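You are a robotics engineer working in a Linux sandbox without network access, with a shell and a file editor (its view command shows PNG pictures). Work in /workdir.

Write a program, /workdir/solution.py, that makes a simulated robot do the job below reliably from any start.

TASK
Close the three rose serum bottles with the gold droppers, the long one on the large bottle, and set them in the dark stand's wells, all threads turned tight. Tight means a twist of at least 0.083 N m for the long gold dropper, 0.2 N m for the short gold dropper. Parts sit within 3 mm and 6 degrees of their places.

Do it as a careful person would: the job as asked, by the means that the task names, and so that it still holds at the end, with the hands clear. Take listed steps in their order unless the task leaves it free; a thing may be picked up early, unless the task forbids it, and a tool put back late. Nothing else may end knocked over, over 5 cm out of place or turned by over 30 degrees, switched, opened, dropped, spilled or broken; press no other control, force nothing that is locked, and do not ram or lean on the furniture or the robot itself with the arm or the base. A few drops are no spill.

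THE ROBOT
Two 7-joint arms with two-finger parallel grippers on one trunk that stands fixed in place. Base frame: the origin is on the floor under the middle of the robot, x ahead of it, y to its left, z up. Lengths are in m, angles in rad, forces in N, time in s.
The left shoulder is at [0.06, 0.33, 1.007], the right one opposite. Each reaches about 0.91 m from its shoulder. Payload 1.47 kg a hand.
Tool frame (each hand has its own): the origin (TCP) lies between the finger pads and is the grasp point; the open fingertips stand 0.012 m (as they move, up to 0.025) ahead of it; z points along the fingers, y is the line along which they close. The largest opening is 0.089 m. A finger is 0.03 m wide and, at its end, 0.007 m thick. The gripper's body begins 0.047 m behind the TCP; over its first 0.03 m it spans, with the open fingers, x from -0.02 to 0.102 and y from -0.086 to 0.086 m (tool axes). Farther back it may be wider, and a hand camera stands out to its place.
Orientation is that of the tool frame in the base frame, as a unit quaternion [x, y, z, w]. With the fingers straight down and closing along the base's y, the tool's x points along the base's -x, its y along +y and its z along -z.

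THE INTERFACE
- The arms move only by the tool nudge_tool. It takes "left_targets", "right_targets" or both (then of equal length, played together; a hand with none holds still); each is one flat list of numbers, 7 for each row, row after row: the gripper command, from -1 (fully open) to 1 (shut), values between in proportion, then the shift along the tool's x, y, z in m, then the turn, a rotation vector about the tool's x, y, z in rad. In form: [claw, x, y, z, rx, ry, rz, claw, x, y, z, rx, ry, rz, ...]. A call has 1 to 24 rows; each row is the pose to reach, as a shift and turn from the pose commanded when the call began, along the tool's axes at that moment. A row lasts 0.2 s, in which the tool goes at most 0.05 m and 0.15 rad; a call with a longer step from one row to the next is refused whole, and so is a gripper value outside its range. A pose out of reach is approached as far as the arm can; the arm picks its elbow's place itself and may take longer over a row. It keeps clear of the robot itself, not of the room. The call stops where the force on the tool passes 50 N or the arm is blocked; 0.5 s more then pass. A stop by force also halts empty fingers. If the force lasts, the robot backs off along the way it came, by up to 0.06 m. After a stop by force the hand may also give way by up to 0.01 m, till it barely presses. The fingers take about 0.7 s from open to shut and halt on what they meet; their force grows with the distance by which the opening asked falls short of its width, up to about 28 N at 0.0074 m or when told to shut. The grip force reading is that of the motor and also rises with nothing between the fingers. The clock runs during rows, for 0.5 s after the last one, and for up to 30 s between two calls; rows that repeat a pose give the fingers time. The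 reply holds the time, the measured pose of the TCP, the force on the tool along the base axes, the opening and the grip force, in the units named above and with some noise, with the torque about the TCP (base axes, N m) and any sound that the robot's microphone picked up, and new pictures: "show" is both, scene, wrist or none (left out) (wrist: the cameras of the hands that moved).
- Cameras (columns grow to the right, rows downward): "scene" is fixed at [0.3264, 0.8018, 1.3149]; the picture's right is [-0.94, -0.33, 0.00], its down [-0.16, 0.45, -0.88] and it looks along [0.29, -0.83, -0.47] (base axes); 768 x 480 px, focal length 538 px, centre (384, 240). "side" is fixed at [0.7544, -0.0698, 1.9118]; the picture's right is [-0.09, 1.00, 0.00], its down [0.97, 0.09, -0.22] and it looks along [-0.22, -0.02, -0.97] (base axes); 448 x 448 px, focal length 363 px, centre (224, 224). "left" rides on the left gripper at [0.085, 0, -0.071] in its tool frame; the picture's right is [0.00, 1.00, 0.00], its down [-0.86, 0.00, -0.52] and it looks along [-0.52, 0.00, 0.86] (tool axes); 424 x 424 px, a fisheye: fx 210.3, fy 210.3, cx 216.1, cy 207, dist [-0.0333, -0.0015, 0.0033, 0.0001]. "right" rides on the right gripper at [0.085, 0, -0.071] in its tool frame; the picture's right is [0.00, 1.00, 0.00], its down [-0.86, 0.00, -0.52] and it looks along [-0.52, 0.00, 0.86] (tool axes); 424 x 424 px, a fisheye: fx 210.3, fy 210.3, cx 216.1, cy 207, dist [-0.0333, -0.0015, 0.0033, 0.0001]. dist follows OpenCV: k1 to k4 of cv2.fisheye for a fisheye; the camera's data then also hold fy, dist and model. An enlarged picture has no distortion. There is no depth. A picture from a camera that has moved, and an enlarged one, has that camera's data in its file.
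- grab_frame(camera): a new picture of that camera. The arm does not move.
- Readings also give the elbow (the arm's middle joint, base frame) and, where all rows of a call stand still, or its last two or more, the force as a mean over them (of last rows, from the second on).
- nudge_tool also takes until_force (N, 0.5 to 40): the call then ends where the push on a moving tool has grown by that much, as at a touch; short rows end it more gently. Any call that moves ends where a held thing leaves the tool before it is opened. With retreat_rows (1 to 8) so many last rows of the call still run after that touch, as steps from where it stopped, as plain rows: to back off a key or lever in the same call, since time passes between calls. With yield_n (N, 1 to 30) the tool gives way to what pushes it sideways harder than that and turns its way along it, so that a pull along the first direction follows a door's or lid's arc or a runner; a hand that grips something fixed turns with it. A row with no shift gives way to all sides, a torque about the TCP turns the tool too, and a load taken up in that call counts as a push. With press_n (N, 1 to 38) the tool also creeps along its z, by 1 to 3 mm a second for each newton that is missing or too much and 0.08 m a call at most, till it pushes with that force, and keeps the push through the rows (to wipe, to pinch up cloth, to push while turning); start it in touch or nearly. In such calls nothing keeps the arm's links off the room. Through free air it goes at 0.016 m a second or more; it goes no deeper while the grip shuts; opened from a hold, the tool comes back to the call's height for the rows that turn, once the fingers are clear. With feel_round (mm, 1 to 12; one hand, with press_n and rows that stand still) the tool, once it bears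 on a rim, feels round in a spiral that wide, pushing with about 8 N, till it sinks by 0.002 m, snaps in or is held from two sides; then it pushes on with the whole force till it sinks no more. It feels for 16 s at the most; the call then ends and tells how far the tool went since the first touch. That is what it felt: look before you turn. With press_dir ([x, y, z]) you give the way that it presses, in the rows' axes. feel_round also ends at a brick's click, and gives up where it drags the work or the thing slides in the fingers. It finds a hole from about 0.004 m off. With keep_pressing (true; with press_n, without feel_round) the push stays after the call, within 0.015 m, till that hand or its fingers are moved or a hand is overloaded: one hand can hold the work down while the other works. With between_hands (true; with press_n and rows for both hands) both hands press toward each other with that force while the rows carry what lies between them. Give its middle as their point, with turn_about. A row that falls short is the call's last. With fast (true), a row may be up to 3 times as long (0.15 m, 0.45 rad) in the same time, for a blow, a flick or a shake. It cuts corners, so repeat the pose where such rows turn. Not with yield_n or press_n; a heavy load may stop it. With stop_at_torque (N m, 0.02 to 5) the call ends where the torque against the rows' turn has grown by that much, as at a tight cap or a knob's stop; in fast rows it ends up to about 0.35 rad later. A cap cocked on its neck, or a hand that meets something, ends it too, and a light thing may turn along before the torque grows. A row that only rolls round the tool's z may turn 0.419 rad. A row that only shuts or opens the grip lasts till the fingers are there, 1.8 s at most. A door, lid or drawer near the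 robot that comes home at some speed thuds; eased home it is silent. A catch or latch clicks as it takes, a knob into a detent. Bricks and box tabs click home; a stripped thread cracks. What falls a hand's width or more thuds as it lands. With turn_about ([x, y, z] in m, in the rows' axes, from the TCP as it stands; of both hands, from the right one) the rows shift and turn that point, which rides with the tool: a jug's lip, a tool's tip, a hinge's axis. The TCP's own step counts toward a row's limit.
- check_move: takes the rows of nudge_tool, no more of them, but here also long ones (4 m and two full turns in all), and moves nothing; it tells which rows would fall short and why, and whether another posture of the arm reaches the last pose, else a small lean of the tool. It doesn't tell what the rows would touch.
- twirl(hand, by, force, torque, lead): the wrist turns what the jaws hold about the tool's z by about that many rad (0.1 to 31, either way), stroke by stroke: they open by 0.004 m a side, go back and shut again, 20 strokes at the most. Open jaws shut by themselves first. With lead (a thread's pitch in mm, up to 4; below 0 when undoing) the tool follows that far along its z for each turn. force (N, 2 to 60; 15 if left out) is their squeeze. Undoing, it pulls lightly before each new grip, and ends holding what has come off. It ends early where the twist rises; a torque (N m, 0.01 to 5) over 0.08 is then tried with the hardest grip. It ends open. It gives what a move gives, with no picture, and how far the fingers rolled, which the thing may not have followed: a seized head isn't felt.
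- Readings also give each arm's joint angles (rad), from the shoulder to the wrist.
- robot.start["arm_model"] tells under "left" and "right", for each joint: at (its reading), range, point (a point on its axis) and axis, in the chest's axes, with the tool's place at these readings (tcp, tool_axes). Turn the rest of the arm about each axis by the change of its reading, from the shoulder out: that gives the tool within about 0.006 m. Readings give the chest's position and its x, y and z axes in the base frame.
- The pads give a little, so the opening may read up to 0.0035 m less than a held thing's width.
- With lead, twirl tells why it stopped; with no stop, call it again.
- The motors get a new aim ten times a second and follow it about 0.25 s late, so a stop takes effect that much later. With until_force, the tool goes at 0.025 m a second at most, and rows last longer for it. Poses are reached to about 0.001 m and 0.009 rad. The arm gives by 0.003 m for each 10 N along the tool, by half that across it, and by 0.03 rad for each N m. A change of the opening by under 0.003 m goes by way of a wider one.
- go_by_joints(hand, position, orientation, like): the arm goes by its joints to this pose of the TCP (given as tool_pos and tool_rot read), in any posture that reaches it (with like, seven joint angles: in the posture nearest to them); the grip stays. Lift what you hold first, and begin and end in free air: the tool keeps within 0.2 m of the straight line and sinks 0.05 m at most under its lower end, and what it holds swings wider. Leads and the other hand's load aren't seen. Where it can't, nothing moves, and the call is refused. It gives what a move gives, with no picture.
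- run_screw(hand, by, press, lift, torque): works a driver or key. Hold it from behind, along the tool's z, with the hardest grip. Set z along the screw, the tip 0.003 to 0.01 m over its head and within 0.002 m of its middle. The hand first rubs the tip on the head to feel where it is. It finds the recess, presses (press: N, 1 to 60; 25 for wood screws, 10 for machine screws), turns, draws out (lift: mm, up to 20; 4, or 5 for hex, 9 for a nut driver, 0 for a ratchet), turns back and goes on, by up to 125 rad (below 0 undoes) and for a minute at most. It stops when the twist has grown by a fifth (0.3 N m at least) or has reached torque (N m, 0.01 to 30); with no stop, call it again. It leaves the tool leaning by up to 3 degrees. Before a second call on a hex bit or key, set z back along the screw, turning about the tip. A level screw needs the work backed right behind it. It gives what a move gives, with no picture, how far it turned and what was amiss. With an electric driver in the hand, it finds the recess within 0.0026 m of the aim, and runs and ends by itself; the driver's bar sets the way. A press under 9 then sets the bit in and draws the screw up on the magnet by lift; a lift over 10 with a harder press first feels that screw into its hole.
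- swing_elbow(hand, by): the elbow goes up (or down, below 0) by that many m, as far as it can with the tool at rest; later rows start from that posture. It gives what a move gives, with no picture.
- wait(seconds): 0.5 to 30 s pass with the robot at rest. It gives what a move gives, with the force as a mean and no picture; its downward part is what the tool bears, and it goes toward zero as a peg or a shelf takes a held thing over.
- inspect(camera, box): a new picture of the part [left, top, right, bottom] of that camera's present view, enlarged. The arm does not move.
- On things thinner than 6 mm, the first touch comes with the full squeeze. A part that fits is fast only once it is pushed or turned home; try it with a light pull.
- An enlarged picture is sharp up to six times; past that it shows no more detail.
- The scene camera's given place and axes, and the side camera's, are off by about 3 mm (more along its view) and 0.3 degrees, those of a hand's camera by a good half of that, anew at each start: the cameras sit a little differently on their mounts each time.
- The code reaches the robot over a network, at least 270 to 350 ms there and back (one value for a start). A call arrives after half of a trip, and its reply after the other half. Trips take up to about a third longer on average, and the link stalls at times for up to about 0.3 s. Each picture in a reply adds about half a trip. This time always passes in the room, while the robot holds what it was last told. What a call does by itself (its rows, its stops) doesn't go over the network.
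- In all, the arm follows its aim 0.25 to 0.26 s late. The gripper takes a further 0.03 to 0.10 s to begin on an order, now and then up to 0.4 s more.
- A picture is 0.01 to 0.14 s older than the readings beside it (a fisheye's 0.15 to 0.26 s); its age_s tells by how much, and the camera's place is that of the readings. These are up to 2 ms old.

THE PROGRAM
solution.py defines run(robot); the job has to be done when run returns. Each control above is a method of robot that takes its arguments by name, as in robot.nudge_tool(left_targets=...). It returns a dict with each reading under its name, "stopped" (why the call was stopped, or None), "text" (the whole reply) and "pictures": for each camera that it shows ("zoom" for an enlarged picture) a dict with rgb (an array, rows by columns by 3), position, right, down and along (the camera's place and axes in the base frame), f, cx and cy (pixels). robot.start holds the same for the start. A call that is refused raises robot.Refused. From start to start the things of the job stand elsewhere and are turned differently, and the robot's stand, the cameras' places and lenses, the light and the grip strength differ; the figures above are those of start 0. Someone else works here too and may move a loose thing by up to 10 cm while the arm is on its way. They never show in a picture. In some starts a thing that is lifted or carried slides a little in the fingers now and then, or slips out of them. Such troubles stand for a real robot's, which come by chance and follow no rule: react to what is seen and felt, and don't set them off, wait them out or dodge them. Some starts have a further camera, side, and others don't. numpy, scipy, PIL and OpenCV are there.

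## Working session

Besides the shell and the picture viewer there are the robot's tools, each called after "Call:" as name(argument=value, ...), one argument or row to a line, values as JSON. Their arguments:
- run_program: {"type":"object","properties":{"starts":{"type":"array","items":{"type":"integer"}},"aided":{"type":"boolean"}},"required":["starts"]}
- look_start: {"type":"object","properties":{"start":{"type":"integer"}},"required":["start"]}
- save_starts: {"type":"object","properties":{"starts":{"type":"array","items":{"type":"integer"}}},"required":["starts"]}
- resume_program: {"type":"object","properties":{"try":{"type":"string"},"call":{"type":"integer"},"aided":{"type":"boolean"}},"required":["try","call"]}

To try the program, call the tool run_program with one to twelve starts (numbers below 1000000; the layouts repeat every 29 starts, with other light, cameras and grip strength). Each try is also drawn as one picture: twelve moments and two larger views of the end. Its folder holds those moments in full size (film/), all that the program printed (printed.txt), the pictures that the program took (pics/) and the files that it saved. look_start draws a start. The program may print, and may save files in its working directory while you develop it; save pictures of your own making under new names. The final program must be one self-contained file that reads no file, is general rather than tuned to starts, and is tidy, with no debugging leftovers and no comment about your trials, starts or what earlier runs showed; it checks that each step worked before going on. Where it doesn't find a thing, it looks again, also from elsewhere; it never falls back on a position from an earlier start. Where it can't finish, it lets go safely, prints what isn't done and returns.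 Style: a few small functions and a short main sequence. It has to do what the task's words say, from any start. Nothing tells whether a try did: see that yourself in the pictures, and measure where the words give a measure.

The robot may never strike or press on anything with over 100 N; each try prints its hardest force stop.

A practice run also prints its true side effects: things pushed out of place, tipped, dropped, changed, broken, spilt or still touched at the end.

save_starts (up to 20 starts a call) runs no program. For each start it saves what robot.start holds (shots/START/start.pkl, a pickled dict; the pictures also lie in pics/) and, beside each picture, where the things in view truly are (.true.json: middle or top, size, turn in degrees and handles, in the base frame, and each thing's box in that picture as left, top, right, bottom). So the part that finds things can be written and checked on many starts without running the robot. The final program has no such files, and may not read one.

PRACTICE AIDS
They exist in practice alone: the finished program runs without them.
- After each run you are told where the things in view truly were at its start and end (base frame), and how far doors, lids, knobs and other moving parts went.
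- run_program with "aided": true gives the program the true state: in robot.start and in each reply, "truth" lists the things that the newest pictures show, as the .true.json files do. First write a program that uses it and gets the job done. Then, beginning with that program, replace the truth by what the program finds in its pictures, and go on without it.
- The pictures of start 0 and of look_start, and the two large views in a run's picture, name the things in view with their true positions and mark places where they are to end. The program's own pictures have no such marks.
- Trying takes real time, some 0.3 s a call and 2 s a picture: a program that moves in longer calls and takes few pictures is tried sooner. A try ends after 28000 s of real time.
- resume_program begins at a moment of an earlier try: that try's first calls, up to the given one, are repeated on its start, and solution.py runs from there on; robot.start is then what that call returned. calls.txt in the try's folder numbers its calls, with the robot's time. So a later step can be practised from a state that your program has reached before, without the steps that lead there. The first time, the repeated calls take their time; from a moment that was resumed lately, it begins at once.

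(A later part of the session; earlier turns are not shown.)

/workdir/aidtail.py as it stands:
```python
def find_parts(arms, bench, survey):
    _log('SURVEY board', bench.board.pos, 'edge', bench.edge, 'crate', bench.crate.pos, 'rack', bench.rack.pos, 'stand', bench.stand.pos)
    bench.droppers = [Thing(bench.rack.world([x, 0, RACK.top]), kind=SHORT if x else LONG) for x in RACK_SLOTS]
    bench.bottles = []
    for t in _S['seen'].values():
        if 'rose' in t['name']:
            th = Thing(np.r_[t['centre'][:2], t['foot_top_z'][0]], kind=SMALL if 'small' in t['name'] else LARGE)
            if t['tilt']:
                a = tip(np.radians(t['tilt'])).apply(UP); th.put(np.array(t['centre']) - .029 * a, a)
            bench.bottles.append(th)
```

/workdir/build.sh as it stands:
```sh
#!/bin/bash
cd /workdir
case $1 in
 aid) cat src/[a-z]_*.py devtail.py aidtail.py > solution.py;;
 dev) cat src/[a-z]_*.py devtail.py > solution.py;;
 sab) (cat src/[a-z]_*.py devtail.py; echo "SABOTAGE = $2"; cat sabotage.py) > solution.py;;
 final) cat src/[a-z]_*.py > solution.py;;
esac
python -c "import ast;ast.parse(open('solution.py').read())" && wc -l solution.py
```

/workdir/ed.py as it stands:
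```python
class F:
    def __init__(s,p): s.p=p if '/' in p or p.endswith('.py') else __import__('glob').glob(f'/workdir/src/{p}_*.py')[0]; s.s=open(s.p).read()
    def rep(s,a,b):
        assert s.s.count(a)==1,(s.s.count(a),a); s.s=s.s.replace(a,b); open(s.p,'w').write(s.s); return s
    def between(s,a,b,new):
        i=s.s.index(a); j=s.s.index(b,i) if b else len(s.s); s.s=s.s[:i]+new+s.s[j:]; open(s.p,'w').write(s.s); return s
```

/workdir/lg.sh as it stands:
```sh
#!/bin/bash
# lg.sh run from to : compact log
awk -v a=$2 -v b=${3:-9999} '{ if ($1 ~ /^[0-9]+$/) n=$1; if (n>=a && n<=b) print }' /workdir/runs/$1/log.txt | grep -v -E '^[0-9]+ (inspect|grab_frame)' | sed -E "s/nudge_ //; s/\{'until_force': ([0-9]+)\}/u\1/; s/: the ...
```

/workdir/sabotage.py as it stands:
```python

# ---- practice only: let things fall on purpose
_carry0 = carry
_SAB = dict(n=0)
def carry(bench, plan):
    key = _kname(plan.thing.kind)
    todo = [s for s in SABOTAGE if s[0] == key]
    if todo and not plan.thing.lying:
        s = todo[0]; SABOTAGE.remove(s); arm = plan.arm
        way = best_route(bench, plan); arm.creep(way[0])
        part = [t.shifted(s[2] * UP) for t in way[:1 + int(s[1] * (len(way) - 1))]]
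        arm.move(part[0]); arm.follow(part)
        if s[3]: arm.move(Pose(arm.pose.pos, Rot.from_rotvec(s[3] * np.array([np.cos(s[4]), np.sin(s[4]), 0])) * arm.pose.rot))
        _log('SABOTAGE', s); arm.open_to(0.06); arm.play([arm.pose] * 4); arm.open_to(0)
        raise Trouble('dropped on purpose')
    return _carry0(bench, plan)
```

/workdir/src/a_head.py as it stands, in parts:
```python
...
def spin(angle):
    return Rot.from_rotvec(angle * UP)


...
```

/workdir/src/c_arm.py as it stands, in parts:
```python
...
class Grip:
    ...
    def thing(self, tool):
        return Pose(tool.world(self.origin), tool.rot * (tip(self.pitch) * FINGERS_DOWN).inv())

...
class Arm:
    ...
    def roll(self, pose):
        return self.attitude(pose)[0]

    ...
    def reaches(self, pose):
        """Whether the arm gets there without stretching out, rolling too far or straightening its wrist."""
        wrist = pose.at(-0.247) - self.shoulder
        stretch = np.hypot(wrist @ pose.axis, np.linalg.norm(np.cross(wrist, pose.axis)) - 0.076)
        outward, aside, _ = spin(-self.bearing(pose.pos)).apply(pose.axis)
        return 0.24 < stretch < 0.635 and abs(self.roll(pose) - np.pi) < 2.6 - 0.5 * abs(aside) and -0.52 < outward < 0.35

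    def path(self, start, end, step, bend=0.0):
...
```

Call:
run_program(
  starts=[32,39,45,8,23],
  aided=true,
)

```text
start 32: the program ran to its end; ended at 1222 s after 485 calls; force stops 0; side effects: none; picture: runs/012_start32/film.png
truly, at the start (base frame, m): dark wooden stand middle [0.536, 0.157, 0.773], turned -142.0 degrees; large rose serum bottle middle [0.508, 0.339, 0.819], turned -180.0 degrees; small rose serum bottle middle [0.63, 0.354, 0.792], turned 160.0 degrees; small rose serum bottle middle [0.495, 0.035, 0.792], turned 131.0 degrees; long gold dropper middle [0.586, -0.117, 0.831], turned -91.0 degrees; short gold dropper middle [0.586, -0.069, 0.857], turned -91.0 degrees; short gold dropper middle [0.586, -0.165, 0.857], turned -91.0 degrees; dropper teat middle [0.586, -0.115, 0.898], slid to -0.0 (shut 0.0, open 0.002); dropper teat middle [0.586, -0.119, 0.898], slid to -0.0 (shut 0.0, open 0.002); dropper teat middle [0.586, -0.071, 0.896], slid to -0.0 (shut 0.0, open 0.002); dropper teat middle [0.586, -0.068, 0.896], slid to -0.0 (shut 0.0, open 0.002); dropper teat middle [0.586, -0.163, 0.896], slid to -0.0 (shut 0.0, open 0.002); dropper teat middle [0.585, -0.167, 0.896], slid to -0.0 (shut 0.0, open 0.002); pipette holder middle [0.586, -0.117, 0.815], turned -91.0 degrees; cream work board middle [0.553, 0.083, 0.759], turned -91.0 degrees
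truly, at the end (base frame, m): dark wooden stand middle [0.536, 0.157, 0.773], turned -142.0 degrees; large rose serum bottle middle [0.571, 0.183, 0.826], turned 165.0 degrees; small rose serum bottle middle [0.526, 0.15, 0.799], turned 150.0 degrees; small rose serum bottle middle [0.492, 0.121, 0.799], turned 123.0 degrees; long gold dropper middle [0.571, 0.183, 0.833], turned 142.0 degrees; short gold dropper middle [0.492, 0.121, 0.804], turned 38.0 degrees; short gold dropper middle [0.526, 0.15, 0.804], turned 91.0 degrees; dropper teat middle [0.57, 0.185, 0.9], slid to -0.0 (shut 0.0, open 0.002); dropper teat middle [0.573, 0.182, 0.9], slid to -0.0 (shut 0.0, open 0.002)
truly, parts that move: dropper teat slides from 0 (shut) to 2 (open) mm: -0 at the start, -0 to -0 on the way, -0 at the end; kitchen scale tare button slides from 0 (shut) to 2 (open) mm: -0 at the start, -0 to -0 on the way, -0 at the end

start 39: the program ran to its end; ended at 1208 s after 476 calls; force stops 0; side effects: none; picture: runs/012_start39/film.png
truly, at the start (base frame, m): dark wooden stand middle [0.728, 0.085, 0.773], turned -101.0 degrees; large rose serum bottle middle [0.581, 0.298, 0.819], turned 170.0 degrees; small rose serum bottle middle [0.637, 0.072, 0.792], turned -131.0 degrees; small rose serum bottle middle [0.643, 0.144, 0.792], turned -9.0 degrees; long gold dropper middle [0.7, -0.145, 0.831], turned -88.0 degrees; short gold dropper middle [0.698, -0.097, 0.857], turned -88.0 degrees; short gold dropper middle [0.702, -0.193, 0.857], turned -88.0 degrees
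truly, at the end (base frame, m): dark wooden stand middle [0.728, 0.084, 0.773], turned -101.0 degrees; large rose serum bottle middle [0.736, 0.128, 0.826], turned 151.0 degrees; small rose serum bottle middle [0.716, 0.029, 0.799], turned -59.0 degrees; small rose serum bottle middle [0.726, 0.073, 0.799], turned -10.0 degrees; long gold dropper middle [0.736, 0.128, 0.833], turned 125.0 degrees; short gold dropper middle [0.716, 0.029, 0.804], turned 130.0 degrees; short gold dropper middle [0.726, 0.073, 0.804], turned 77.0 degrees
truly, parts that move: dropper teat slides from 0 (shut) to 2 (open) mm: -0 at the start, -0 to -0 on the way, -0 at the end; kitchen scale tare button slides from 0 (shut) to 2 (open) mm: -0 at the start, -0 to -0 on the way, -0 at the end

start 45: the program ran to its end; ended at 1454 s after 571 calls; force stops 0; side effects: none; picture: runs/012_start45/film.png
truly, at the start (base frame, m): dark wooden stand middle [0.638, 0.056, 0.773], turned 151.0 degrees; large rose serum bottle middle [0.616, 0.267, 0.819], turned 85.0 degrees; small rose serum bottle middle [0.59, 0.158, 0.792], turned 110.0 degrees; small rose serum bottle middle [0.578, 0.342, 0.792], turned 120.0 degrees; long gold dropper middle [0.641, -0.112, 0.831], turned -91.0 degrees; short gold dropper middle [0.642, -0.064, 0.857], turned -91.0 degrees; short gold dropper middle [0.64, -0.16, 0.857], turned -91.0 degrees; dropper teat middle [0.64, -0.162, 0.896], slid to -0.0 (shut 0.0, open 0.002); dropper teat middle [0.64, -0.158, 0.896], slid to -0.0 (shut 0.0, open 0.002); dropper teat middle [0.641, -0.114, 0.898], slid to -0.0 (shut 0.0, open 0.002); dropper teat middle [0.641, -0.11, 0.898], slid to -0.0 (shut 0.0, open 0.002); dropper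 teat middle [0.642, -0.066, 0.896], slid to -0.0 (shut 0.0, open 0.002); pipette holder middle [0.641, -0.112, 0.815], turned -91.0 degrees; cream work board middle [0.609, 0.089, 0.759], turned -91.0 degrees
truly, at the end (base frame, m): dark wooden stand middle [0.639, 0.056, 0.773], turned 151.0 degrees; large rose serum bottle middle [0.679, 0.034, 0.826], turned 65.0 degrees; small rose serum bottle middle [0.628, 0.061, 0.799], turned 90.0 degrees; small rose serum bottle middle [0.589, 0.084, 0.799], turned 119.0 degrees; long gold dropper middle [0.679, 0.034, 0.833], turned 122.0 degrees; short gold dropper middle [0.628, 0.061, 0.804], turned 59.0 degrees; short gold dropper middle [0.589, 0.084, 0.804], turned 74.0 degrees
truly, parts that move: dropper teat slides from 0 (shut) to 2 (open) mm: -0 at the start, -0 to -0 on the way, -0 at the end; kitchen scale tare button slides from 0 (shut) to 2 (open) mm: -0 at the start, -0 to -0 on the way, -0 at the end; stir knob turns from 0 (shut) to 180 (open) degrees: 0 at the start, 0 to 0 on the way, 0 at the end
[267] Trouble: the left hand was stopped on its way (stopped in row 1 (left hand): the held thing left the tool; the commanded pose is now the measured one)
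[323] Trouble: the left hand was stopped on its way (stopped in row 9 (left hand): the held thing left the tool; the commanded pose is now the measured one)

start 8: the program ran to its end; ended at 1255 s after 499 calls; force stops 0; side effects: none; picture: runs/012_start8/film.png
truly, at the start (base frame, m): dark wooden stand middle [0.609, 0.169, 0.773], turned 111.0 degrees; large rose serum bottle middle [0.563, 0.323, 0.819], turned 100.0 degrees; small rose serum bottle middle [0.618, -0.063, 0.792], turned 79.0 degrees; small rose serum bottle middle [0.785, 0.222, 0.776], turned -83.0 degrees; long gold dropper middle [0.693, -0.104, 0.831], turned -90.0 degrees; short gold dropper middle [0.692, -0.056, 0.857], turned -90.0 degrees; short gold dropper middle [0.693, -0.152, 0.857], turned -90.0 degrees; dropper teat middle [0.693, -0.154, 0.896], slid to -0.0 (shut 0.0, open 0.002); dropper teat middle [0.693, -0.15, 0.896], slid to -0.0 (shut 0.0, open 0.002); dropper teat middle [0.693, -0.106, 0.898], slid to -0.0 (shut 0.0, open 0.002); dropper teat middle [0.693, -0.102, 0.898], slid to -0.0 (shut 0.0, open 0.002); dropper teat middle [0.692, -0.058, 0.896], slid to -0.0 (shut 0.0, open 0.002); dropper teat middle [0.692, -0.054, 0.896], slid to -0.0 (shut 0.0, open 0.002)
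truly, at the end (base frame, m): dark wooden stand middle [0.609, 0.169, 0.773], turned 111.0 degrees; large rose serum bottle middle [0.626, 0.128, 0.826], turned 74.0 degrees; small rose serum bottle middle [0.605, 0.182, 0.799], turned 124.0 degrees; small rose serum bottle middle [0.59, 0.222, 0.799], turned -30.0 degrees; long gold dropper middle [0.626, 0.128, 0.833], turned 123.0 degrees; short gold dropper middle [0.59, 0.222, 0.804], turned 55.0 degrees; short gold dropper middle [0.605, 0.182, 0.804], turned 91.0 degrees; dropper teat middle [0.591, 0.224, 0.843], slid to -0.0 (shut 0.0, open 0.002); dropper teat middle [0.589, 0.221, 0.843], slid to -0.0 (shut 0.0, open 0.002)
truly, parts that move: dropper teat slides from 0 (shut) to 2 (open) mm: -0 at the start, -0 to -0 on the way, -0 at the end; kitchen scale tare button slides from 0 (shut) to 2 (open) mm: -0 at the start, -0 to -0 on the way, -0 at the end

start 23: the program ran to its end; ended at 1325 s after 528 calls; force stops 0; side effects: none; picture: runs/012_start23/film.png
truly, at the start (base frame, m): dark wooden stand middle [0.571, 0.121, 0.773], turned 144.0 degrees; large rose serum bottle middle [0.546, 0.327, 0.819], turned 33.0 degrees; small rose serum bottle middle [0.694, 0.283, 0.779], turned 127.0 degrees; small rose serum bottle middle [0.641, 0.342, 0.792], turned -15.0 degrees; long gold dropper middle [0.607, -0.127, 0.831], turned -89.0 degrees; short gold dropper middle [0.606, -0.079, 0.857], turned -89.0 degrees; short gold dropper middle [0.607, -0.175, 0.857], turned -89.0 degrees; dropper teat middle [0.607, -0.173, 0.896], slid to -0.0 (shut 0.0, open 0.002); dropper teat middle [0.607, -0.125, 0.898], slid to -0.0 (shut 0.0, open 0.002); dropper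 teat middle [0.606, -0.081, 0.896], slid to -0.0 (shut 0.0, open 0.002); dropper teat middle [0.606, -0.077, 0.896], slid to -0.0 (shut 0.0, open 0.002); pipette holder middle [0.607, -0.127, 0.815], turned -89.0 degrees; cream work board middle [0.57, 0.072, 0.759], turned -89.0 degrees; empty spare bottle middle [0.734, 0.271, 0.79], turned -50.0 degrees; empty spare bottle middle [0.735, 0.312, 0.79], turned -90.0 degrees; dropper teat middle [0.7, 0.376, 0.766], slid to -0.0 (shut 0.0, open 0.002)
truly, at the end (base frame, m): dark wooden stand middle [0.571, 0.122, 0.773], turned 144.0 degrees; large rose serum bottle middle [0.606, 0.096, 0.826], turned 1.0 degrees; small rose serum bottle middle [0.524, 0.157, 0.799], turned -157.0 degrees; small rose serum bottle middle [0.561, 0.13, 0.799], turned -45.0 degrees; long gold dropper middle [0.606, 0.096, 0.833], turned 124.0 degrees; short gold dropper middle [0.524, 0.157, 0.804], turned 93.0 degrees; short gold dropper middle [0.561, 0.13, 0.804], turned 76.0 degrees
truly, parts that move: dropper teat slides from 0 (shut) to 2 (open) mm: -0 at the start, -0 to -0 on the way, -0 at the end; kitchen scale tare button slides from 0 (shut) to 2 (open) mm: -0 at the start, -0 to -0 on the way, -0 at the end; stir knob turns from 0 (shut) to 180 (open) degrees: 0 at the start, 0 to 0 on the way, 0 at the end
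```

```bash
cd /workdir && W=200 ./lg.sh 012_start45 262 269 | sed -E 's/ q \[[^]]*\] ez [0-9.]+//'; W=200 ./lg.sh 012_start45 317 325| sed -E 's/ q \[[^]]*\] ez [0-9.]+//'; grep -E 'FOUND|BENCH' runs/012_start45/log.txt | tail -14; for s in 8 23; do echo == $s; W=150 ./lg.sh 012_start$s 1 200 | awk '/>> stand_up/{f=1} /close_bottle/{f=0} f' | grep -v -E ' [lr] 2  p' | sed -E 's/ F \[[^]]*\]//' | head -32; done
```

```text
262 t=688.6 l 2  p [0.6166,0.2674,0.8852] F [-1.0,0.4,0.4] w 0.0308 
263 t=689.8 l 2  p [0.6151,0.2658,0.8856] F [-0.5,-0.1,0.3] w 0.0308 
264 t=691.1 l 2  p [0.6163,0.267,0.8853] F [0.3,0.2,0.7] w 0.0308 
265 t=692.5 l 1  p [0.6163,0.2669,0.8855] F [-0.2,0.0,-0.2] w 0.0159 
>> carry ->[ 0.5374 -0.0811  0.886 ] pitch 0 cpu 61
266 t=697.9 l 5 u5 p [0.6163,0.267,0.8998] F [1.2,0.0,0.2] w 0.0 
267 t=698.9 l 11  p [0.616,0.2664,0.8998] F [0.0,-0.2,-0.1] w 0.0 ['stopped in row 1 (left hand): the held thing left the tool; the commanded pose is now the
!! carry the left hand was stopped on its way (stopped in row 1 (left hand): the held thing left the tool; the commanded pose is now the measured one)
!! transfer the left hand was stopped on its way (stopped in row 1 (left hand): the held thing left the tool; the commanded pose is now the measured one)
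PRINT Trouble: the left hand was stopped on its way (stopped in row 1 (left hand): the held thing left the tool; the commanded pose is now the measured one)
>> let_go cpu 64
268 t=700.3 l 1  p [0.616,0.2668,0.8995] F [-0.5,-0.2,-0.4] w 0.0201 
269 t=701.9 l 4  p [0.6155,0.2669,0.9557] F [-0.3,0.0,0.0] w 0.0201 
317 t=837.1 l 15  p [0.6161,0.2671,0.955] F [0.4,0.5,0.1] w 0.0889 
   FIT LARGE [0.6155 0.2669 0.7627] moved [-0.3 -0.1 -0.5] tilt 0.0 sc [0.38 0.44] err [-0.5 -0.1 -0.3] true [0.616,0.267,0.819] tilt 0 yaw 83.0 d318_075
   FIT LARGE [0.6153 0.2658 0.7626] moved [-0.2 -1.1 -0.1] tilt 0.7 sc [0.39 0.45] err [-0.5 -0.5 -0.4] true [0.616,0.267,0.819] tilt 0 yaw 83.0 d318_076
319 t=840.3 l 2  p [0.6151,0.267,0.9545] F [0.5,0.0,0.1] w 0.0295 
320 t=844.7 l 18 u5 p [0.6158,0.2669,0.8855] F [-0.6,-0.4,-1.9] w 0.0295 
321 t=846.0 l 1  p [0.6159,0.2669,0.8858] F [0.1,-0.3,-0.1] w 0.0158 
>> carry ->[ 0.5373 -0.081   0.8861] pitch -0 cpu 91
322 t=850.9 l 5 u5 p [0.6162,0.2665,0.9011] F [-0.3,0.7,-1.9] w 0.0158 
323 t=853.3 l 18  p [0.6227,0.153,0.9173] F [-0.6,-2.0,0.1] w 0.0 ['stopped in row 9 (left hand): the held thing left the tool; the commanded pose is now the
!! carry the left hand was stopped on its way (stopped in row 9 (left hand): the held thing left the tool; the commanded pose is now the measured one)
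!! transfer the left hand was stopped on its way (stopped in row 9 (left hand): the held thing left the tool; the commanded pose is now the measured one)
PRINT Trouble: the left hand was stopped on its way (stopped in row 9 (left hand): the held thing left the tool; the commanded pose is now the measured one)
>> let_go cpu 94
324 t=854.5 l 1  p [0.6233,0.1564,0.917] F [-0.6,0.1,0.6] w 0.0201 
325 t=855.9 l 3  p [0.6226,0.1562,0.9547] F [-0.9,-0.6,-0.5] w 0.0201 
   FOUND SMALL [0.5897 0.1583 0.7629] tilt 0 False
   FOUND SHORT [ 0.64   -0.1595  0.8666] tilt 0 False
   FOUND LONG [ 0.641  -0.1117  0.8668] tilt 0 False
   FOUND SHORT [ 0.6419 -0.0639  0.8666] tilt 0 False
   BENCH board [0.61  0.088 0.763] edge 0.480 crate [0.8   0.248 0.755] rack [ 0.64  -0.11   0.763] stand [0.6388 0.0554 0.7606] missing []
   FOUND LARGE [0.6158 0.2671 0.7632] tilt 0 False
   FOUND CSMALL [0.5312 0.1587 0.7613] tilt 0 True
   FOUND CSMALL [ 0.5284 -0.0019  0.7624] tilt 0 True
   FOUND LONG [ 0.6411 -0.1119  0.8668] tilt 0 False
   BENCH board [0.61  0.088 0.763] edge 0.480 crate [0.8   0.248 0.755] rack [ 0.64  -0.11   0.763] stand [0.639  0.0554 0.7606] missing []
   FOUND CSMALL [0.5314 0.1588 0.7618] tilt 0 True
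   FOUND LARGE [0.619  0.2274 0.7628] tilt 0 False
   FOUND CSMALL [ 0.5284 -0.0017  0.7626] tilt 0 True
   FOUND LONG [ 0.6413 -0.1116  0.8674] tilt 0 False
== 8
>> stand_up cpu 40
>> transfer small bottle@[0.7593 0.2228 0.7636] ->[ 0.596 -0.144  0.763] cpu 41
63 t=189.6 l 20  p [0.7248,0.232,0.9549] w 0.0888 q [-0.2,0.9,0.7,0.9,-0.5,1.5,-1.2] ez 1.162 
65 t=193.8 l 15  p [0.7255,0.2305,0.9552] w 0.0888 q [-0.1,0.8,0.4,0.9,-0.3,1.5,0.3] ez 1.1676 
   FIT SMALL [0.7591 0.2236 0.765 ] moved [-0.2  0.8  1.4] tilt 65.1 sc [0.27 0.33] err [0.4 0.4 1.2] true [0.785,0.222,0.776] tilt 67 yaw -83.0 d066_
67 t=197.1 l 4  p [0.7736,0.2242,0.9549] w 0.0391 q [-0.0,0.9,0.4,0.9,-0.4,1.3,0.2] ez 1.1611 
68 t=202.7 l 24 u5 p [0.7724,0.2232,0.8458] w 0.0391 q [-0.1,0.9,0.4,1.1,-0.4,1.0,0.3] ez 1.1428 
69 t=206.8 l 16 u5 p [0.7726,0.2236,0.7932] w 0.0391 q [-0.1,1.0,0.4,1.1,-0.4,0.9,0.3] ez 1.1245 
73 t=211.7 l 1  p [0.7742,0.2231,0.7934] w 0.024 q [-0.1,1.0,0.4,1.1,-0.4,0.9,0.3] ez 1.1197 
>> carry ->[ 0.5792 -0.1537  0.7886] pitch 75 cpu 43
74 t=220.8 l 16 u5 p [0.7743,0.2235,0.8533] w 0.024 q [-0.1,0.9,0.4,1.1,-0.4,1.0,0.3] ez 1.1434 
75 t=226.2 l 23  p [0.6007,-0.0524,0.879] w 0.024 q [0.9,0.8,0.0,1.4,-1.1,1.2,1.9] ez 1.1845 
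   FIT SMALL [ 0.6072 -0.0419  0.8492] moved [ 0.   0.  -0.1] tilt 21.2 sc [0.45] err [-0.4 -0.7  0.3] true [0.618,-0.042,0.876] tilt 23 yaw -46.0 d07
77 t=232.0 l 11  p [0.5793,-0.1519,0.8097] w 0.024 q [1.1,1.2,-0.1,1.0,-1.3,1.4,2.2] ez 1.0597 
>> set_down ->[ 0.5792 -0.1537  0.7887] pitch 75 cpu 50
   FIT SMALL [ 0.5961 -0.1423  0.7798] moved [ 0.   0.  -4.1] tilt 0.2 sc [0.44] err [ 1.2  0.7 -1.2] true [0.595,-0.143,0.81] tilt 0 yaw -45.0 d078_0
79 t=233.9 l 2 u3 p [0.5801,-0.1526,0.8061] w 0.024 q [1.1,1.2,-0.1,1.0,-1.3,1.4,2.2] ez 1.0544 
   FIT SMALL [ 0.5964 -0.1438  0.7754] moved [ 0.   0.  -0.1] tilt 0.2 sc [0.44] err [ 0.5  0.2 -1.6] true [0.596,-0.144,0.806] tilt 0 yaw -45.0 d083_
84 t=239.6 l 3 u3 p [0.5786,-0.1533,0.7975] w 0.024 q [1.1,1.3,-0.1,1.0,-1.3,1.4,2.2] ez 1.0459 
86 t=243.2 l 15 u3 p [0.579,-0.1536,0.7919] w 0.024 q [1.1,1.3,-0.1,0.9,-1.3,1.4,2.2] ez 1.0402 ["stopped in row 8 (left hand)
87 t=244.4 l 1  p [0.579,-0.1536,0.7918] w 0.0391 q [1.1,1.3,-0.1,0.9,-1.3,1.4,2.2] ez 1.0402 
88 t=246.9 l 9  p [0.5792,-0.1523,0.9543] w 0.0391 q [1.1,0.9,-0.1,1.1,-1.3,1.4,2.0] ez 1.1369 
89 t=251.2 l 17  p [0.5623,-0.1149,0.9553] w 0.0391 q [0.5,0.8,0.4,0.9,-0.3,1.4,0.9] ez 1.1737 
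91 t=255.4 l 15  p [0.5623,-0.1144,0.9548] w 0.0391 q [0.4,0.9,0.7,0.9,-0.5,1.5,-0.6] ez 1.1663 
   FIT SMALL [ 0.5953 -0.1439  0.7639] moved [-0.5  0.   0.9] tilt 0.0 sc [0.43 0.42] err [0.3 0.1 0.9] true [0.595,-0.144,0.792] tilt 0 yaw -45.0 d09
   FIT SMALL [ 0.5955 -0.1442  0.7639] moved [ 0.2 -0.3  0. ] tilt 0.4 sc [0.42 0.42] err [ 0.4 -0.1  0.9] true [0.595,-0.144,0.792] tilt 0 yaw -45.0 
>> transfer small bottle@[ 0.6188 -0.063   0.7647] ->[0.5765 0.006  0.763 ] cpu 53
93 t=265.1 l 24  p [0.3589,0.5196,1.0818] w 0.0391 q [-0.8,-0.4,0.2,2.1,0.1,1.4,-0.1] ez 1.2939 
94 t=270.8 r 24  p [0.6184,-0.0631,0.9546] w 0.0888 q [0.2,0.6,0.4,1.4,-0.2,1.3,-1.3] ez 1.2293 
95 t=271.8 r 1  p [0.6185,-0.0634,0.9546] w 0.0888 q [0.2,0.6,0.4,1.4,-0.2,1.3,-1.3] ez 1.2292 
97 t=276.0 r 15  p [0.6188,-0.0619,0.9559] w 0.0888 q [0.4,0.5,0.1,1.3,-0.1,1.3,0.2] ez 1.2315 
   FIT SMALL [ 0.6189 -0.063   0.7647] moved [ 0.1  0.1 -0. ] tilt 0.0 sc [0.44 0.48] err [0.9 0.  1.7] true [0.618,-0.063,0.792] tilt 0 yaw 79.0 d098
== 23
>> stand_up cpu 46
>> transfer small bottle@[0.6694 0.2836 0.7633] ->[ 0.5114 -0.009   0.763 ] cpu 46
63 t=181.5 l 8  p [0.6969,0.2832,0.954] w 0.0887 q [-0.4,0.8,0.8,1.2,-0.5,1.4,-1.3] ez 1.1963 
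65 t=185.9 l 15  p [0.6982,0.2821,0.9569] w 0.0887 q [-0.3,0.7,0.6,1.2,-0.4,1.4,0.2] ez 1.2051 
   FIT SMALL [0.6694 0.283  0.7641] moved [ 0.1 -0.6  0.8] tilt 56.5 sc [0.32 0.34] err [-0.4 -0.4  1.1] true [0.694,0.283,0.779] tilt 59 yaw 127.0 d0
68 t=194.6 l 24 u5 p [0.6835,0.2832,0.8459] w 0.0386 q [-0.3,0.7,0.5,1.6,-0.4,1.0,0.3] ez 1.2087 
69 t=198.7 l 16 u5 p [0.6846,0.2824,0.7951] w 0.0386 q [-0.3,0.8,0.5,1.6,-0.5,0.9,0.3] ez 1.1875 
70 t=199.9 l 1  p [0.6846,0.2823,0.7953] w 0.0242 q [-0.3,0.8,0.5,1.6,-0.5,0.9,0.3] ez 1.1875 
>> carry ->[ 0.4961 -0.0179  0.7929] pitch 60 cpu 48
71 t=207.0 l 15 u5 p [0.6851,0.2823,0.8498] w 0.0242 q [-0.4,0.7,0.6,1.6,-0.4,1.0,0.3] ez 1.2063 
   FIT SMALL [0.6699 0.2825 0.8149] moved [ 0.   0.  -3.7] tilt 56.5 sc [0.33] err [ 0.1  0.1 -2.1] true [0.694,0.282,0.833] tilt 60 yaw 126.0 d072_01
73 t=214.7 l 24  p [0.4995,-0.0075,0.8136] w 0.0242 q [0.7,0.6,0.3,1.9,-1.4,1.3,2.4] ez 1.2189 
>> set_down ->[ 0.4935 -0.0194  0.7949] pitch 60 cpu 53
   FIT SMALL [ 0.511  -0.0078  0.7805] moved [ 0.   0.  -0.3] tilt 0.1 sc [0.4] err [ 1.9  1.2 -1.5] true [0.509,-0.009,0.811] tilt 3 yaw 176.0 d075_0
76 t=217.9 l 2 u3 p [0.493,-0.0178,0.807] w 0.0242 q [0.7,0.6,0.3,1.9,-1.4,1.3,2.5] ez 1.2125 
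   FIT SMALL [ 0.5117 -0.0092  0.7759] moved [ 0.  0. -0.] tilt 0.0 sc [0.39] err [ 1.7  0.8 -1.1] true [0.51,-0.01,0.806] tilt 3 yaw 176.0 d079_021
80 t=222.7 l 3 u3 p [0.4943,-0.0201,0.7992] w 0.0242 q [0.7,0.7,0.3,1.9,-1.4,1.3,2.5] ez 1.2052 
84 t=228.9 l 15 u3 p [0.4931,-0.0204,0.7941] w 0.0242 q [0.7,0.7,0.3,1.9,-1.4,1.3,2.5] ez 1.2019 ["stopped in row 7 (left hand)
85 t=230.1 l 1  p [0.4931,-0.0203,0.794] w 0.0387 q [0.7,0.7,0.3,1.9,-1.4,1.3,2.5] ez 1.2019 
86 t=232.8 l 9  p [0.4929,-0.0189,0.9544] w 0.0387 q [0.7,0.3,0.4,1.9,-1.2,1.3,2.2] ez 1.2657 
87 t=236.5 l 14  p [0.512,-0.0106,0.9549] w 0.0387 q [0.2,0.4,0.5,1.6,-0.2,1.2,0.9] ez 1.2619 
89 t=240.9 l 15  p [0.5104,-0.0099,0.9559] w 0.0387 q [0.0,0.4,0.8,1.7,-0.3,1.2,-0.6] ez 1.2583 
   FIT SMALL [ 0.5077 -0.0116  0.7634] moved [-3.4 -1.7  0.4] tilt 0.0 sc [0.47 0.47] err [-0.3  0.4  0.4] true [0.508,-0.012,0.792] tilt 0 yaw 176.0 
   FIT SMALL [ 0.508  -0.0122  0.7633] moved [ 0.3 -0.6 -0.1] tilt 0.8 sc [0.47 0.48] err [-0.2  0.2  0.3] true [0.508,-0.012,0.792] tilt 0 yaw 176.0 
>> transfer small bottle@[0.6411 0.3419 0.7639] ->[0.4905 0.0706 0.763 ] cpu 55
91 t=250.1 l 24  p [0.6328,0.3202,0.9557] w 0.0387 q [-0.1,0.4,0.2,1.6,-0.1,1.2,1.5] ez 1.2589 
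92 t=251.5 l 3  p [0.6405,0.3418,0.9539] w 0.0387 q [-0.2,0.4,0.2,1.6,-0.1,1.2,1.6] ez 1.2576 
94 t=255.9 l 15  p [0.6418,0.3427,0.9549] w 0.0387 q [-0.3,0.4,0.4,1.6,-0.2,1.2,0.1] ez 1.2582 
   FIT SMALL [0.6412 0.342  0.7643] moved [0.1 0.1 0.4] tilt 0.0 sc [0.45 0.49] err [0.2 0.  1.3] true [0.641,0.342,0.792] tilt 0 yaw -15.0 d095_024
   FIT SMALL [0.6411 0.3425 0.7641] moved [-0.1  0.5 -0.1] tilt 0.6 sc [0.46 0.48] err [0.1 0.2 1.1] true [0.641,0.342,0.792] tilt 0 yaw -15.0 d095_02
97 t=264.1 l 24 u5 p [0.6418,0.3427,0.8534] w 0.0297 q [-0.4,0.5,0.4,1.7,-0.2,1.0,0.1] ez 1.2352 
98 t=266.4 l 7 u5 p [0.6413,0.3418,0.8327] w 0.0297 q [-0.3,0.6,0.4,1.7,-0.2,0.9,0.1] ez 1.2285 
```

```bash
cd /workdir && cat > t.py <<'E'
from ed import F
F('c').rep("""        return 0.24 < stretch < 0.635 and abs(self.roll(pose) - np.pi) < 2.6 - 0.5 * abs(aside) and -0.52 < outward < 0.35
""","""        rolled = self.roll(pose) - np.pi
        return 0.24 < stretch < 0.635 and abs(rolled) < 2.6 and abs(rolled + 1.3 * aside) < 2.75 and -0.52 < outward < 0.35
""")
F('sabotage.py').rep("np.array([np.cos(s[4]), np.sin(s[4]), 0])","spin(s[4] + 1000 * plan.thing.pos[1] // 10).apply([1, 0, 0])")
E
python t.py; ./build.sh sab "[('SMALL',0.3,0.02,0.45,1.0),('SHORT',0.5,0,0,0),('CSMALL',0.5,0.02,0.4,4.0)]"
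```

```text
1390 solution.py
```

Call:
run_program(
  starts=[1,4,10,12],
  aided=true,
)

```text
start 1: the program ran to its end; ended at 1802 s after 685 calls; force stops 0; side effects: none; picture: runs/013_start1/film.png
truly, at the start (base frame, m): dark wooden stand middle [0.653, 0.086, 0.773], turned -42.0 degrees; large rose serum bottle middle [0.664, 0.322, 0.819], turned -57.0 degrees; small rose serum bottle middle [0.531, -0.025, 0.792], turned 133.0 degrees; small rose serum bottle middle [0.609, -0.035, 0.792], turned 13.0 degrees; long gold dropper middle [0.661, -0.139, 0.831], turned -87.0 degrees; short gold dropper middle [0.659, -0.091, 0.857], turned -87.0 degrees; short gold dropper middle [0.664, -0.187, 0.857], turned -87.0 degrees; dropper teat middle [0.659, -0.089, 0.896], slid to -0.0 (shut 0.0, open 0.002); cream work board middle [0.615, 0.059, 0.759], turned -87.0 degrees; dropper teat middle [0.661, -0.137, 0.898], slid to -0.0 (shut 0.0, open 0.002); dropper teat middle [0.664, -0.185, 0.896], slid to -0.0 (shut 0.0, open 0.002); pipette holder middle [0.661, -0.139, 0.815], turned -87.0 degrees; empty spare bottle middle [0.784, 0.221, 0.79], turned -50.0 degrees; small funnel middle [0.79, 0.055, 0.78], turned -90.0 degrees; empty spare bottle middle [0.784, 0.262, 0.79], turned -90.0 degrees
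truly, at the end (base frame, m): dark wooden stand middle [0.654, 0.086, 0.773], turned -42.0 degrees; large rose serum bottle middle [0.545, 0.074, 0.819], turned -86.0 degrees; small rose serum bottle middle [0.583, 0.073, 0.775], turned 27.0 degrees; small rose serum bottle middle [0.609, -0.035, 0.792], turned 13.0 degrees; long gold dropper middle [0.545, 0.074, 0.826], turned 128.0 degrees; short gold dropper middle [0.58, 0.078, 0.775], turned 27.0 degrees; short gold dropper middle [0.568, -0.13, 0.791], turned -110.0 degrees
truly, parts that move: dropper teat slides from 0 (shut) to 2 (open) mm: -0 at the start, -0 to -0 on the way, -0 at the end; kitchen scale tare button slides from 0 (shut) to 2 (open) mm: -0 at the start, -0 to -0 on the way, -0 at the end; stir knob turns from 0 (shut) to 180 (open) degrees: 0 at the start, 0 to 0 on the way, 0 at the end
[76] Trouble: dropped on purpose
[179] Trouble: dropped on purpose
[479] Trouble: dropped on purpose
[534] Trouble: there is no room to move the short dropper
[590] Trouble: the short dropper is not where it was
[683] Trouble: the left hand was stopped on its way (stopped in row 13 (left hand): the force on the tool changed by as much as was asked; the commanded pose now lies on the row's line, as far along as the tool got)
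[683] Not done: a small bottle is not closed tight; a small bottle is not in its well; a large bottle is not in its well; a small bottle is not in its well

start 4: the program ran to its end; ended at 2192 s after 850 calls; force stops 0; side effects: none; picture: runs/013_start4/film.png
truly, at the start (base frame, m): dark wooden stand middle [0.584, -0.036, 0.773], turned 73.0 degrees; large rose serum bottle middle [0.497, 0.032, 0.819], turned -94.0 degrees; small rose serum bottle middle [0.639, 0.162, 0.792], turned 120.0 degrees; small rose serum bottle middle [0.61, 0.248, 0.792], turned 65.0 degrees; long gold dropper middle [0.593, -0.22, 0.831], turned -93.0 degrees; short gold dropper middle [0.595, -0.172, 0.857], turned -93.0 degrees; short gold dropper middle [0.591, -0.268, 0.857], turned -93.0 degrees; cream work board middle [0.567, -0.019, 0.759], turned -93.0 degrees; dropper teat middle [0.595, -0.17, 0.896], slid to -0.0 (shut 0.0, open 0.002); dropper teat middle [0.595, -0.174, 0.896], slid to -0.0 (shut 0.0, open 0.002); dropper teat middle [0.593, -0.218, 0.898], slid to -0.0 (shut 0.0, open 0.002); dropper teat middle [0.593, -0.222, 0.898], slid to -0.0 (shut 0.0, open 0.002); empty spare bottle middle [0.734, 0.221, 0.79], turned -50.0 degrees; small funnel middle [0.74, 0.055, 0.78], turned -90.0 degrees; empty spare bottle middle [0.734, 0.262, 0.79], turned -90.0 degrees; empty spare bottle middle [0.776, 0.179, 0.79], turned 70.0 degrees
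truly, at the end (base frame, m): dark wooden stand middle [0.585, -0.036, 0.773], turned 73.0 degrees; large rose serum bottle middle [0.571, -0.078, 0.826], turned -110.0 degrees; small rose serum bottle middle [0.588, -0.025, 0.799], turned 85.0 degrees; small rose serum bottle middle [0.601, 0.019, 0.799], turned 88.0 degrees; long gold dropper middle [0.571, -0.078, 0.833], turned 105.0 degrees; short gold dropper middle [0.601, 0.019, 0.804], turned 94.0 degrees; short gold dropper middle [0.588, -0.025, 0.804], turned 20.0 degrees
truly, parts that move: dropper teat slides from 0 (shut) to 2 (open) mm: -0 at the start, -0 to -0 on the way, -0 at the end; kitchen scale tare button slides from 0 (shut) to 2 (open) mm: -0 at the start, -0 to -0 on the way, -0 at the end; heat knob turns from 0 (shut) to 180 (open) degrees: 0 at the start, 0 to 0 on the way, 0 at the end; stir knob turns from 0 (shut) to 180 (open) degrees: 0 at the start, 0 to 0 on the way, 0 at the end
[75] Trouble: dropped on purpose
[180] Trouble: dropped on purpose
[539] Trouble: dropped on purpose
[672] Trouble: some of the work is left
[753] Trouble: the short dropper is not where it was

start 10: the program ran to its end; ended at 205 s after 92 calls; force stops 0; side effects: none; picture: runs/013_start10/film.png
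truly, at the start (base frame, m): dark wooden stand middle [0.728, 0.084, 0.773], turned -101.0 degrees; large rose serum bottle middle [0.581, 0.298, 0.819], turned 170.0 degrees; small rose serum bottle middle [0.637, 0.072, 0.792], turned -131.0 degrees; small rose serum bottle middle [0.643, 0.144, 0.792], turned -9.0 degrees; long gold dropper middle [0.7, -0.145, 0.831], turned -88.0 degrees; short gold dropper middle [0.698, -0.097, 0.857], turned -88.0 degrees; short gold dropper middle [0.702, -0.193, 0.857], turned -88.0 degrees; dropper teat middle [0.702, -0.195, 0.896], slid to -0.0 (shut 0.0, open 0.002); dropper teat middle [0.701, -0.191, 0.896], slid to -0.0 (shut 0.0, open 0.002); dropper teat middle [0.7, -0.147, 0.898], slid to -0.0 (shut 0.0, open 0.002); dropper teat middle [0.7, -0.143, 0.898], slid to -0.0 (shut 0.0, open 0.002); dropper teat middle [0.698, -0.099, 0.896], slid to -0.0 (shut 0.0, open 0.002); pipette holder middle [0.7, -0.145, 0.815], turned -88.0 degrees; cream work board middle [0.657, 0.054, 0.759], turned -88.0 degrees
truly, at the end (base frame, m): dark wooden stand middle [0.728, 0.084, 0.773], turned -101.0 degrees; large rose serum bottle middle [0.581, 0.298, 0.819], turned 170.0 degrees; small rose serum bottle middle [0.599, 0.055, 0.792], turned -129.0 degrees; small rose serum bottle middle [0.643, 0.144, 0.792], turned -9.0 degrees; long gold dropper middle [0.7, -0.145, 0.831], turned -88.0 degrees; short gold dropper middle [0.698, -0.097, 0.857], turned -88.0 degrees; short gold dropper middle [0.702, -0.193, 0.857], turned -88.0 degrees
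truly, parts that move: dropper teat slides from 0 (shut) to 2 (open) mm: -0 at the start, -0 to -0 on the way, -0 at the end; kitchen scale tare button slides from 0 (shut) to 2 (open) mm: -0 at the start, -0 to -0 on the way, -0 at the end
[79] Trouble: dropped on purpose
[82] Trouble: the left hand could not reach its place
[84] Trouble: the left hand could not reach its place
[86] Trouble: the left hand could not reach its place
[88] Trouble: the left hand could not reach its place
[90] Trouble: the left hand could not reach its place
[90] Not done: a large bottle is not closed tight; a small bottle is not closed tight; a small bottle is not closed tight; a large bottle is not in its well; a small bottle is not in its well; a small bottle is not in its well

start 12: the program ran to its end; ended at 1947 s after 767 calls; force stops 3, the hardest at 56 N; side effects: none; picture: runs/013_start12/film.png
truly, at the start (base frame, m): dark wooden stand middle [0.692, 0.134, 0.773], turned -96.0 degrees; large rose serum bottle middle [0.598, 0.15, 0.819], turned -72.0 degrees; small rose serum bottle middle [0.591, -0.079, 0.792], turned -95.0 degrees; small rose serum bottle middle [0.709, 0.335, 0.792], turned 141.0 degrees; long gold dropper middle [0.7, -0.116, 0.831], turned -92.0 degrees; short gold dropper middle [0.702, -0.068, 0.857], turned -92.0 degrees; short gold dropper middle [0.698, -0.164, 0.857], turned -92.0 degrees; dropper teat middle [0.698, -0.166, 0.896], slid to -0.0 (shut 0.0, open 0.002); dropper teat middle [0.7, -0.118, 0.898], slid to -0.0 (shut 0.0, open 0.002); dropper teat middle [0.702, -0.07, 0.896], slid to -0.0 (shut 0.0, open 0.002); pipette holder middle [0.7, -0.116, 0.815], turned -92.0 degrees
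truly, at the end (base frame, m): dark wooden stand middle [0.692, 0.134, 0.773], turned -96.0 degrees; large rose serum bottle middle [0.675, -0.176, 0.819], turned -102.0 degrees; small rose serum bottle middle [0.668, -0.016, 0.792], turned -91.0 degrees; small rose serum bottle middle [0.58, -0.058, 0.792], turned 90.0 degrees; long gold dropper middle [0.675, -0.176, 0.826], turned 24.0 degrees; short gold dropper middle [0.668, -0.016, 0.797], turned 53.0 degrees; short gold dropper middle [0.591, -0.111, 0.895], turned 37.0 degrees
truly, parts that move: dropper teat slides from 0 (shut) to 2 (open) mm: -0 at the start, -0 to 2.2 on the way, -0 at the end; kitchen scale tare button slides from 0 (shut) to 2 (open) mm: -0 at the start, -0 to -0 on the way, -0 at the end
[83] Trouble: dropped on purpose
[198] Trouble: dropped on purpose
[449] Trouble: the right hand was stopped on its way (stopped in row 4 (right hand): the force on the tool changed by as much as was asked; the commanded pose now lies on the row's line, as far along as the tool got)
[522] Trouble: dropped on purpose
[723] Trouble: there is no room to go on
[766] Trouble: there is no room to go on
[766] Not done: a small bottle is not closed tight; a large bottle is not in its well; a small bottle is not in its well; a small bottle is not in its well
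```

```bash
cd /workdir && W=200 ./lg.sh 013_start10 72 86 | sed -E 's/ F \[[^]]*\]//'; echo ==12; grep -E '^(>>|!!|SAB|PRINT)|FOUND' runs/013_start12/log.txt | grep -v -E 'let_go|set_down|close_bottle' | cut -c1-150 | sed -E 's/ cpu [0-9]+//' | head -90
```

```text
72 t=175.4 l 1  p [0.6359,0.0713,0.8328] w 0.0157 q [0.0,0.8,0.5,1.4,-0.4,1.0,0.1] ez 1.1889 
73 t=177.8 l 5 u5 p [0.6357,0.0716,0.848] w 0.0157 q [0.0,0.7,0.5,1.4,-0.4,1.1,0.1] ez 1.1949 
74 t=179.0 l 2  p [0.636,0.0713,0.8671] w 0.0157 q [0.0,0.7,0.5,1.4,-0.4,1.1,0.1] ez 1.2012 
75 t=180.4 l 3  p [0.6221,0.0616,0.8674] w 0.0157 q [0.0,0.7,0.5,1.5,-0.4,1.1,0.1] ez 1.2065 
76 t=182.2 l 5  p [0.6204,0.0618,0.8679] w 0.0157 q [0.3,1.3,0.5,0.3,-0.2,1.9,-0.0] ez 1.0511 
SABOTAGE ('SMALL',0.3,0.02,0.45,1.0)
77 t=183.6 l 1  p [0.6204,0.0617,0.8678] w 0.0604 q [0.3,1.3,0.5,0.3,-0.2,1.9,-0.0] ez 1.0511 
78 t=185.3 l 4  p [0.6204,0.0617,0.8677] w 0.0604 q [0.3,1.3,0.5,0.3,-0.2,1.9,-0.0] ez 1.0511 
79 t=186.7 l 1  p [0.6204,0.0617,0.8677] w 0.0 q [0.3,1.3,0.5,0.3,-0.2,1.9,-0.0] ez 1.0492 
!! transfer dropped on purpose
PRINT Trouble: dropped on purpose
>> let_go cpu 23
80 t=187.9 l 1  p [0.6204,0.0617,0.8677] w 0.0202 q [0.3,1.3,0.5,0.3,-0.2,1.9,-0.0] ez 1.0492 
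81 t=189.1 l 6  p [0.6185,0.0621,0.879] w 0.0202 q [0.3,1.3,0.5,0.3,-0.2,1.9,-0.0] ez 1.0545 
82 t=190.1 l 5  p [0.6175,0.0636,0.8833] w 0.0202 q [0.3,1.3,0.5,0.3,-0.2,2.0,-0.0] ez 1.0523 
!! let_go the left hand could not reach its place
PRINT Trouble: the left hand could not reach its place
>> let_go cpu 23
83 t=191.5 l 5  p [0.6149,0.0636,0.9053] w 0.0202 q [0.3,1.2,0.5,0.4,-0.2,1.9,-0.0] ez 1.0745 
84 t=192.5 l 4  p [0.6147,0.0635,0.9086] w 0.0202 q [0.3,1.2,0.5,0.4,-0.2,1.9,-0.0] ez 1.0772 
!! let_go the left hand could not reach its place
PRINT Trouble: the left hand could not reach its place
>> let_go cpu 23
85 t=193.7 l 4  p [0.6125,0.0641,0.9178] w 0.0202 q [0.3,1.1,0.4,0.5,-0.1,1.9,-0.0] ez 1.0926 
86 t=195.2 l 3  p [0.6105,0.0649,0.9271] w 0.0202 q [0.3,1.1,0.4,0.4,-0.1,2.0,-0.0] ez 1.0884 
!! let_go the left hand could not reach its place
PRINT Trouble: the left hand could not reach its place
>> let_go cpu 23
==12
>> look_round
>> search
   FOUND LARGE [0.5973 0.1502 0.7632] tilt 0 False
   FOUND SMALL [ 0.5913 -0.0781  0.7656] tilt 0 False
   FOUND SMALL [0.7091 0.3346 0.7636] tilt 0 False
   FOUND SHORT [ 0.6976 -0.1636  0.8666] tilt 0 False
   FOUND LONG [ 0.6997 -0.1159  0.8669] tilt 0 False
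   FOUND SHORT [ 0.7019 -0.0682  0.8672] tilt 0 False
>> stand_up
>> transfer small bottle@[ 0.5913 -0.0781  0.7656] ->[ 0.5879 -0.0017  0.763 ]
SABOTAGE ('SMALL', 0.3, 0.02, 0.45, 1.0)
!! transfer dropped on purpose
PRINT Trouble: dropped on purpose
>> look_round
>> search
   FOUND LARGE [0.5974 0.1502 0.763 ] tilt 0 False
   FOUND SMALL [ 0.6037 -0.04    0.7649] tilt 0 False
   FOUND SMALL [0.7084 0.3347 0.7625] tilt 0 False
   FOUND SHORT [ 0.6975 -0.1636  0.8676] tilt 0 False
   FOUND LONG [ 0.6995 -0.1162  0.8676] tilt 0 False
   FOUND SHORT [ 0.7016 -0.0685  0.8677] tilt 0 False
>> stand_up
>> transfer small bottle@[ 0.6037 -0.04    0.7649] ->[ 0.5879 -0.0017  0.763 ]
>> carry ->[ 0.5869 -0.0023  0.8328] pitch 0
>> hold small bottle@[ 0.588  -0.0008  0.7651]
>> transfer short dropper@[ 0.6975 -0.1636  0.8676] ->[ 0.5882 -0.0009  0.8155]
SABOTAGE ('SHORT', 0.5, 0, 0, 0)
!! transfer dropped on purpose
PRINT Trouble: dropped on purpose
>> look_round
>> search
>> search
   FOUND LARGE [0.5972 0.1501 0.7625] tilt 0 False
   FOUND SMALL [ 0.5883 -0.0009  0.7648] tilt 0 False
   FOUND SMALL [0.7088 0.3348 0.7636] tilt 0 False
   FOUND LONG [ 0.6996 -0.116   0.8673] tilt 0 False
   FOUND SHORT [ 0.7018 -0.0685  0.8677] tilt 0 False
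   FOUND SHORT [ 0.5868 -0.0558  0.7744] tilt 80 False
>> stand_up
>> transfer short dropper@[ 0.5868 -0.0558  0.7744] ->[ 0.6955 -0.1639  0.871 ]
>> carry ->[ 0.6955 -0.184   0.8804] pitch 90
>> hold small bottle@[ 0.5883 -0.0009  0.7648]
>> transfer short dropper@[ 0.7018 -0.0685  0.8677] ->[ 0.5881 -0.001   0.8158]
>> carry ->[ 0.5867 -0.0018  0.8452] pitch 5
>> screw_tight small bottle@[ 0.5881 -0.001   0.7658]
>> transfer small bottle@[0.7088 0.3348 0.7636] ->[ 0.5848 -0.0616  0.763 ]
>> carry ->[ 0.5847 -0.0616  0.8329] pitch -0
>> hold small bottle@[ 0.5834 -0.0629  0.7633]
>> transfer short dropper@[ 0.6964 -0.1626  0.8746] ->[ 0.5845 -0.0618  0.8162]
>> carry ->[ 0.5846 -0.0617  0.8462] pitch -0
>> carry ->[ 0.6961 -0.1637  0.9078] pitch -0
!! carry the right hand was stopped on its way (stopped in row 4 (right hand): the force on the tool changed by as much as was asked; the commanded po
!! transfer the right hand was stopped on its way (stopped in row 4 (right hand): the force on the tool changed by as much as was asked; the commanded
PRINT Trouble: the right hand was stopped on its way (stopped in row 4 (right hand): the force on the tool changed by as much as was asked; the comman
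>> look_round
>> search
   FOUND LARGE [0.5976 0.1499 0.7633] tilt 0 False
   FOUND SMALL [ 0.5801 -0.0577  0.7656] tilt 0 False
   FOUND CSMALL [ 0.5881 -0.0006  0.7635] tilt 0 True
   FOUND SHORT [ 0.5905 -0.1106  0.8706] tilt 0 False
   FOUND LONG [ 0.6377 -0.1035  0.8669] tilt 0 False
>> stand_up
>> park_one
>> transfer small bottle@[ 0.5881 -0.0006  0.7635] ->[0.6678 0.0041 0.763 ]
SABOTAGE ('CSMALL', 0.5, 0.02, 0.4, 4.0)
!! transfer dropped on purpose
!! park_one dropped on purpose
PRINT Trouble: dropped on purpose
>> look_round
>> search
   FOUND LARGE [0.5973 0.1502 0.7624] tilt 0 False
   FOUND SMALL [ 0.5802 -0.0575  0.7653] tilt 0 False
   FOUND CSMALL [ 0.6208 -0.0214  0.7643] tilt 0 True
   FOUND SHORT [ 0.5903 -0.1111  0.8701] tilt 0 False
   FOUND LONG [ 0.6377 -0.1032  0.8672] tilt 0 False
>> stand_up
>> park_one
>> transfer small bottle@[ 0.6208 -0.0214  0.7643] ->[ 0.6668 -0.0159  0.763 ]
>> carry ->[ 0.6658 -0.0142  0.8367] pitch 5
>> transfer large bottle@[0.5973 0.1502 0.7624] ->[0.5995 0.0377 0.763 ]
>> carry ->[0.5998 0.0375 0.886 ] pitch 0
>> hold large bottle@[0.5983 0.0378 0.7631]
>> transfer long dropper@[ 0.6377 -0.1032  0.8672] ->[0.5988 0.0385 0.8689]
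>> carry ->[0.5984 0.0383 0.9002] pitch -0
>> screw_tight large bottle@[0.5988 0.0385 0.7649]
>> park_one
>> transfer large bottle@[0.5988 0.0385 0.7649] ->[ 0.6734 -0.1764  0.763 ]
>> carry ->[ 0.6733 -0.1765  0.8934] pitch 0
>> park_one
!! park_one there is no room to go on
```

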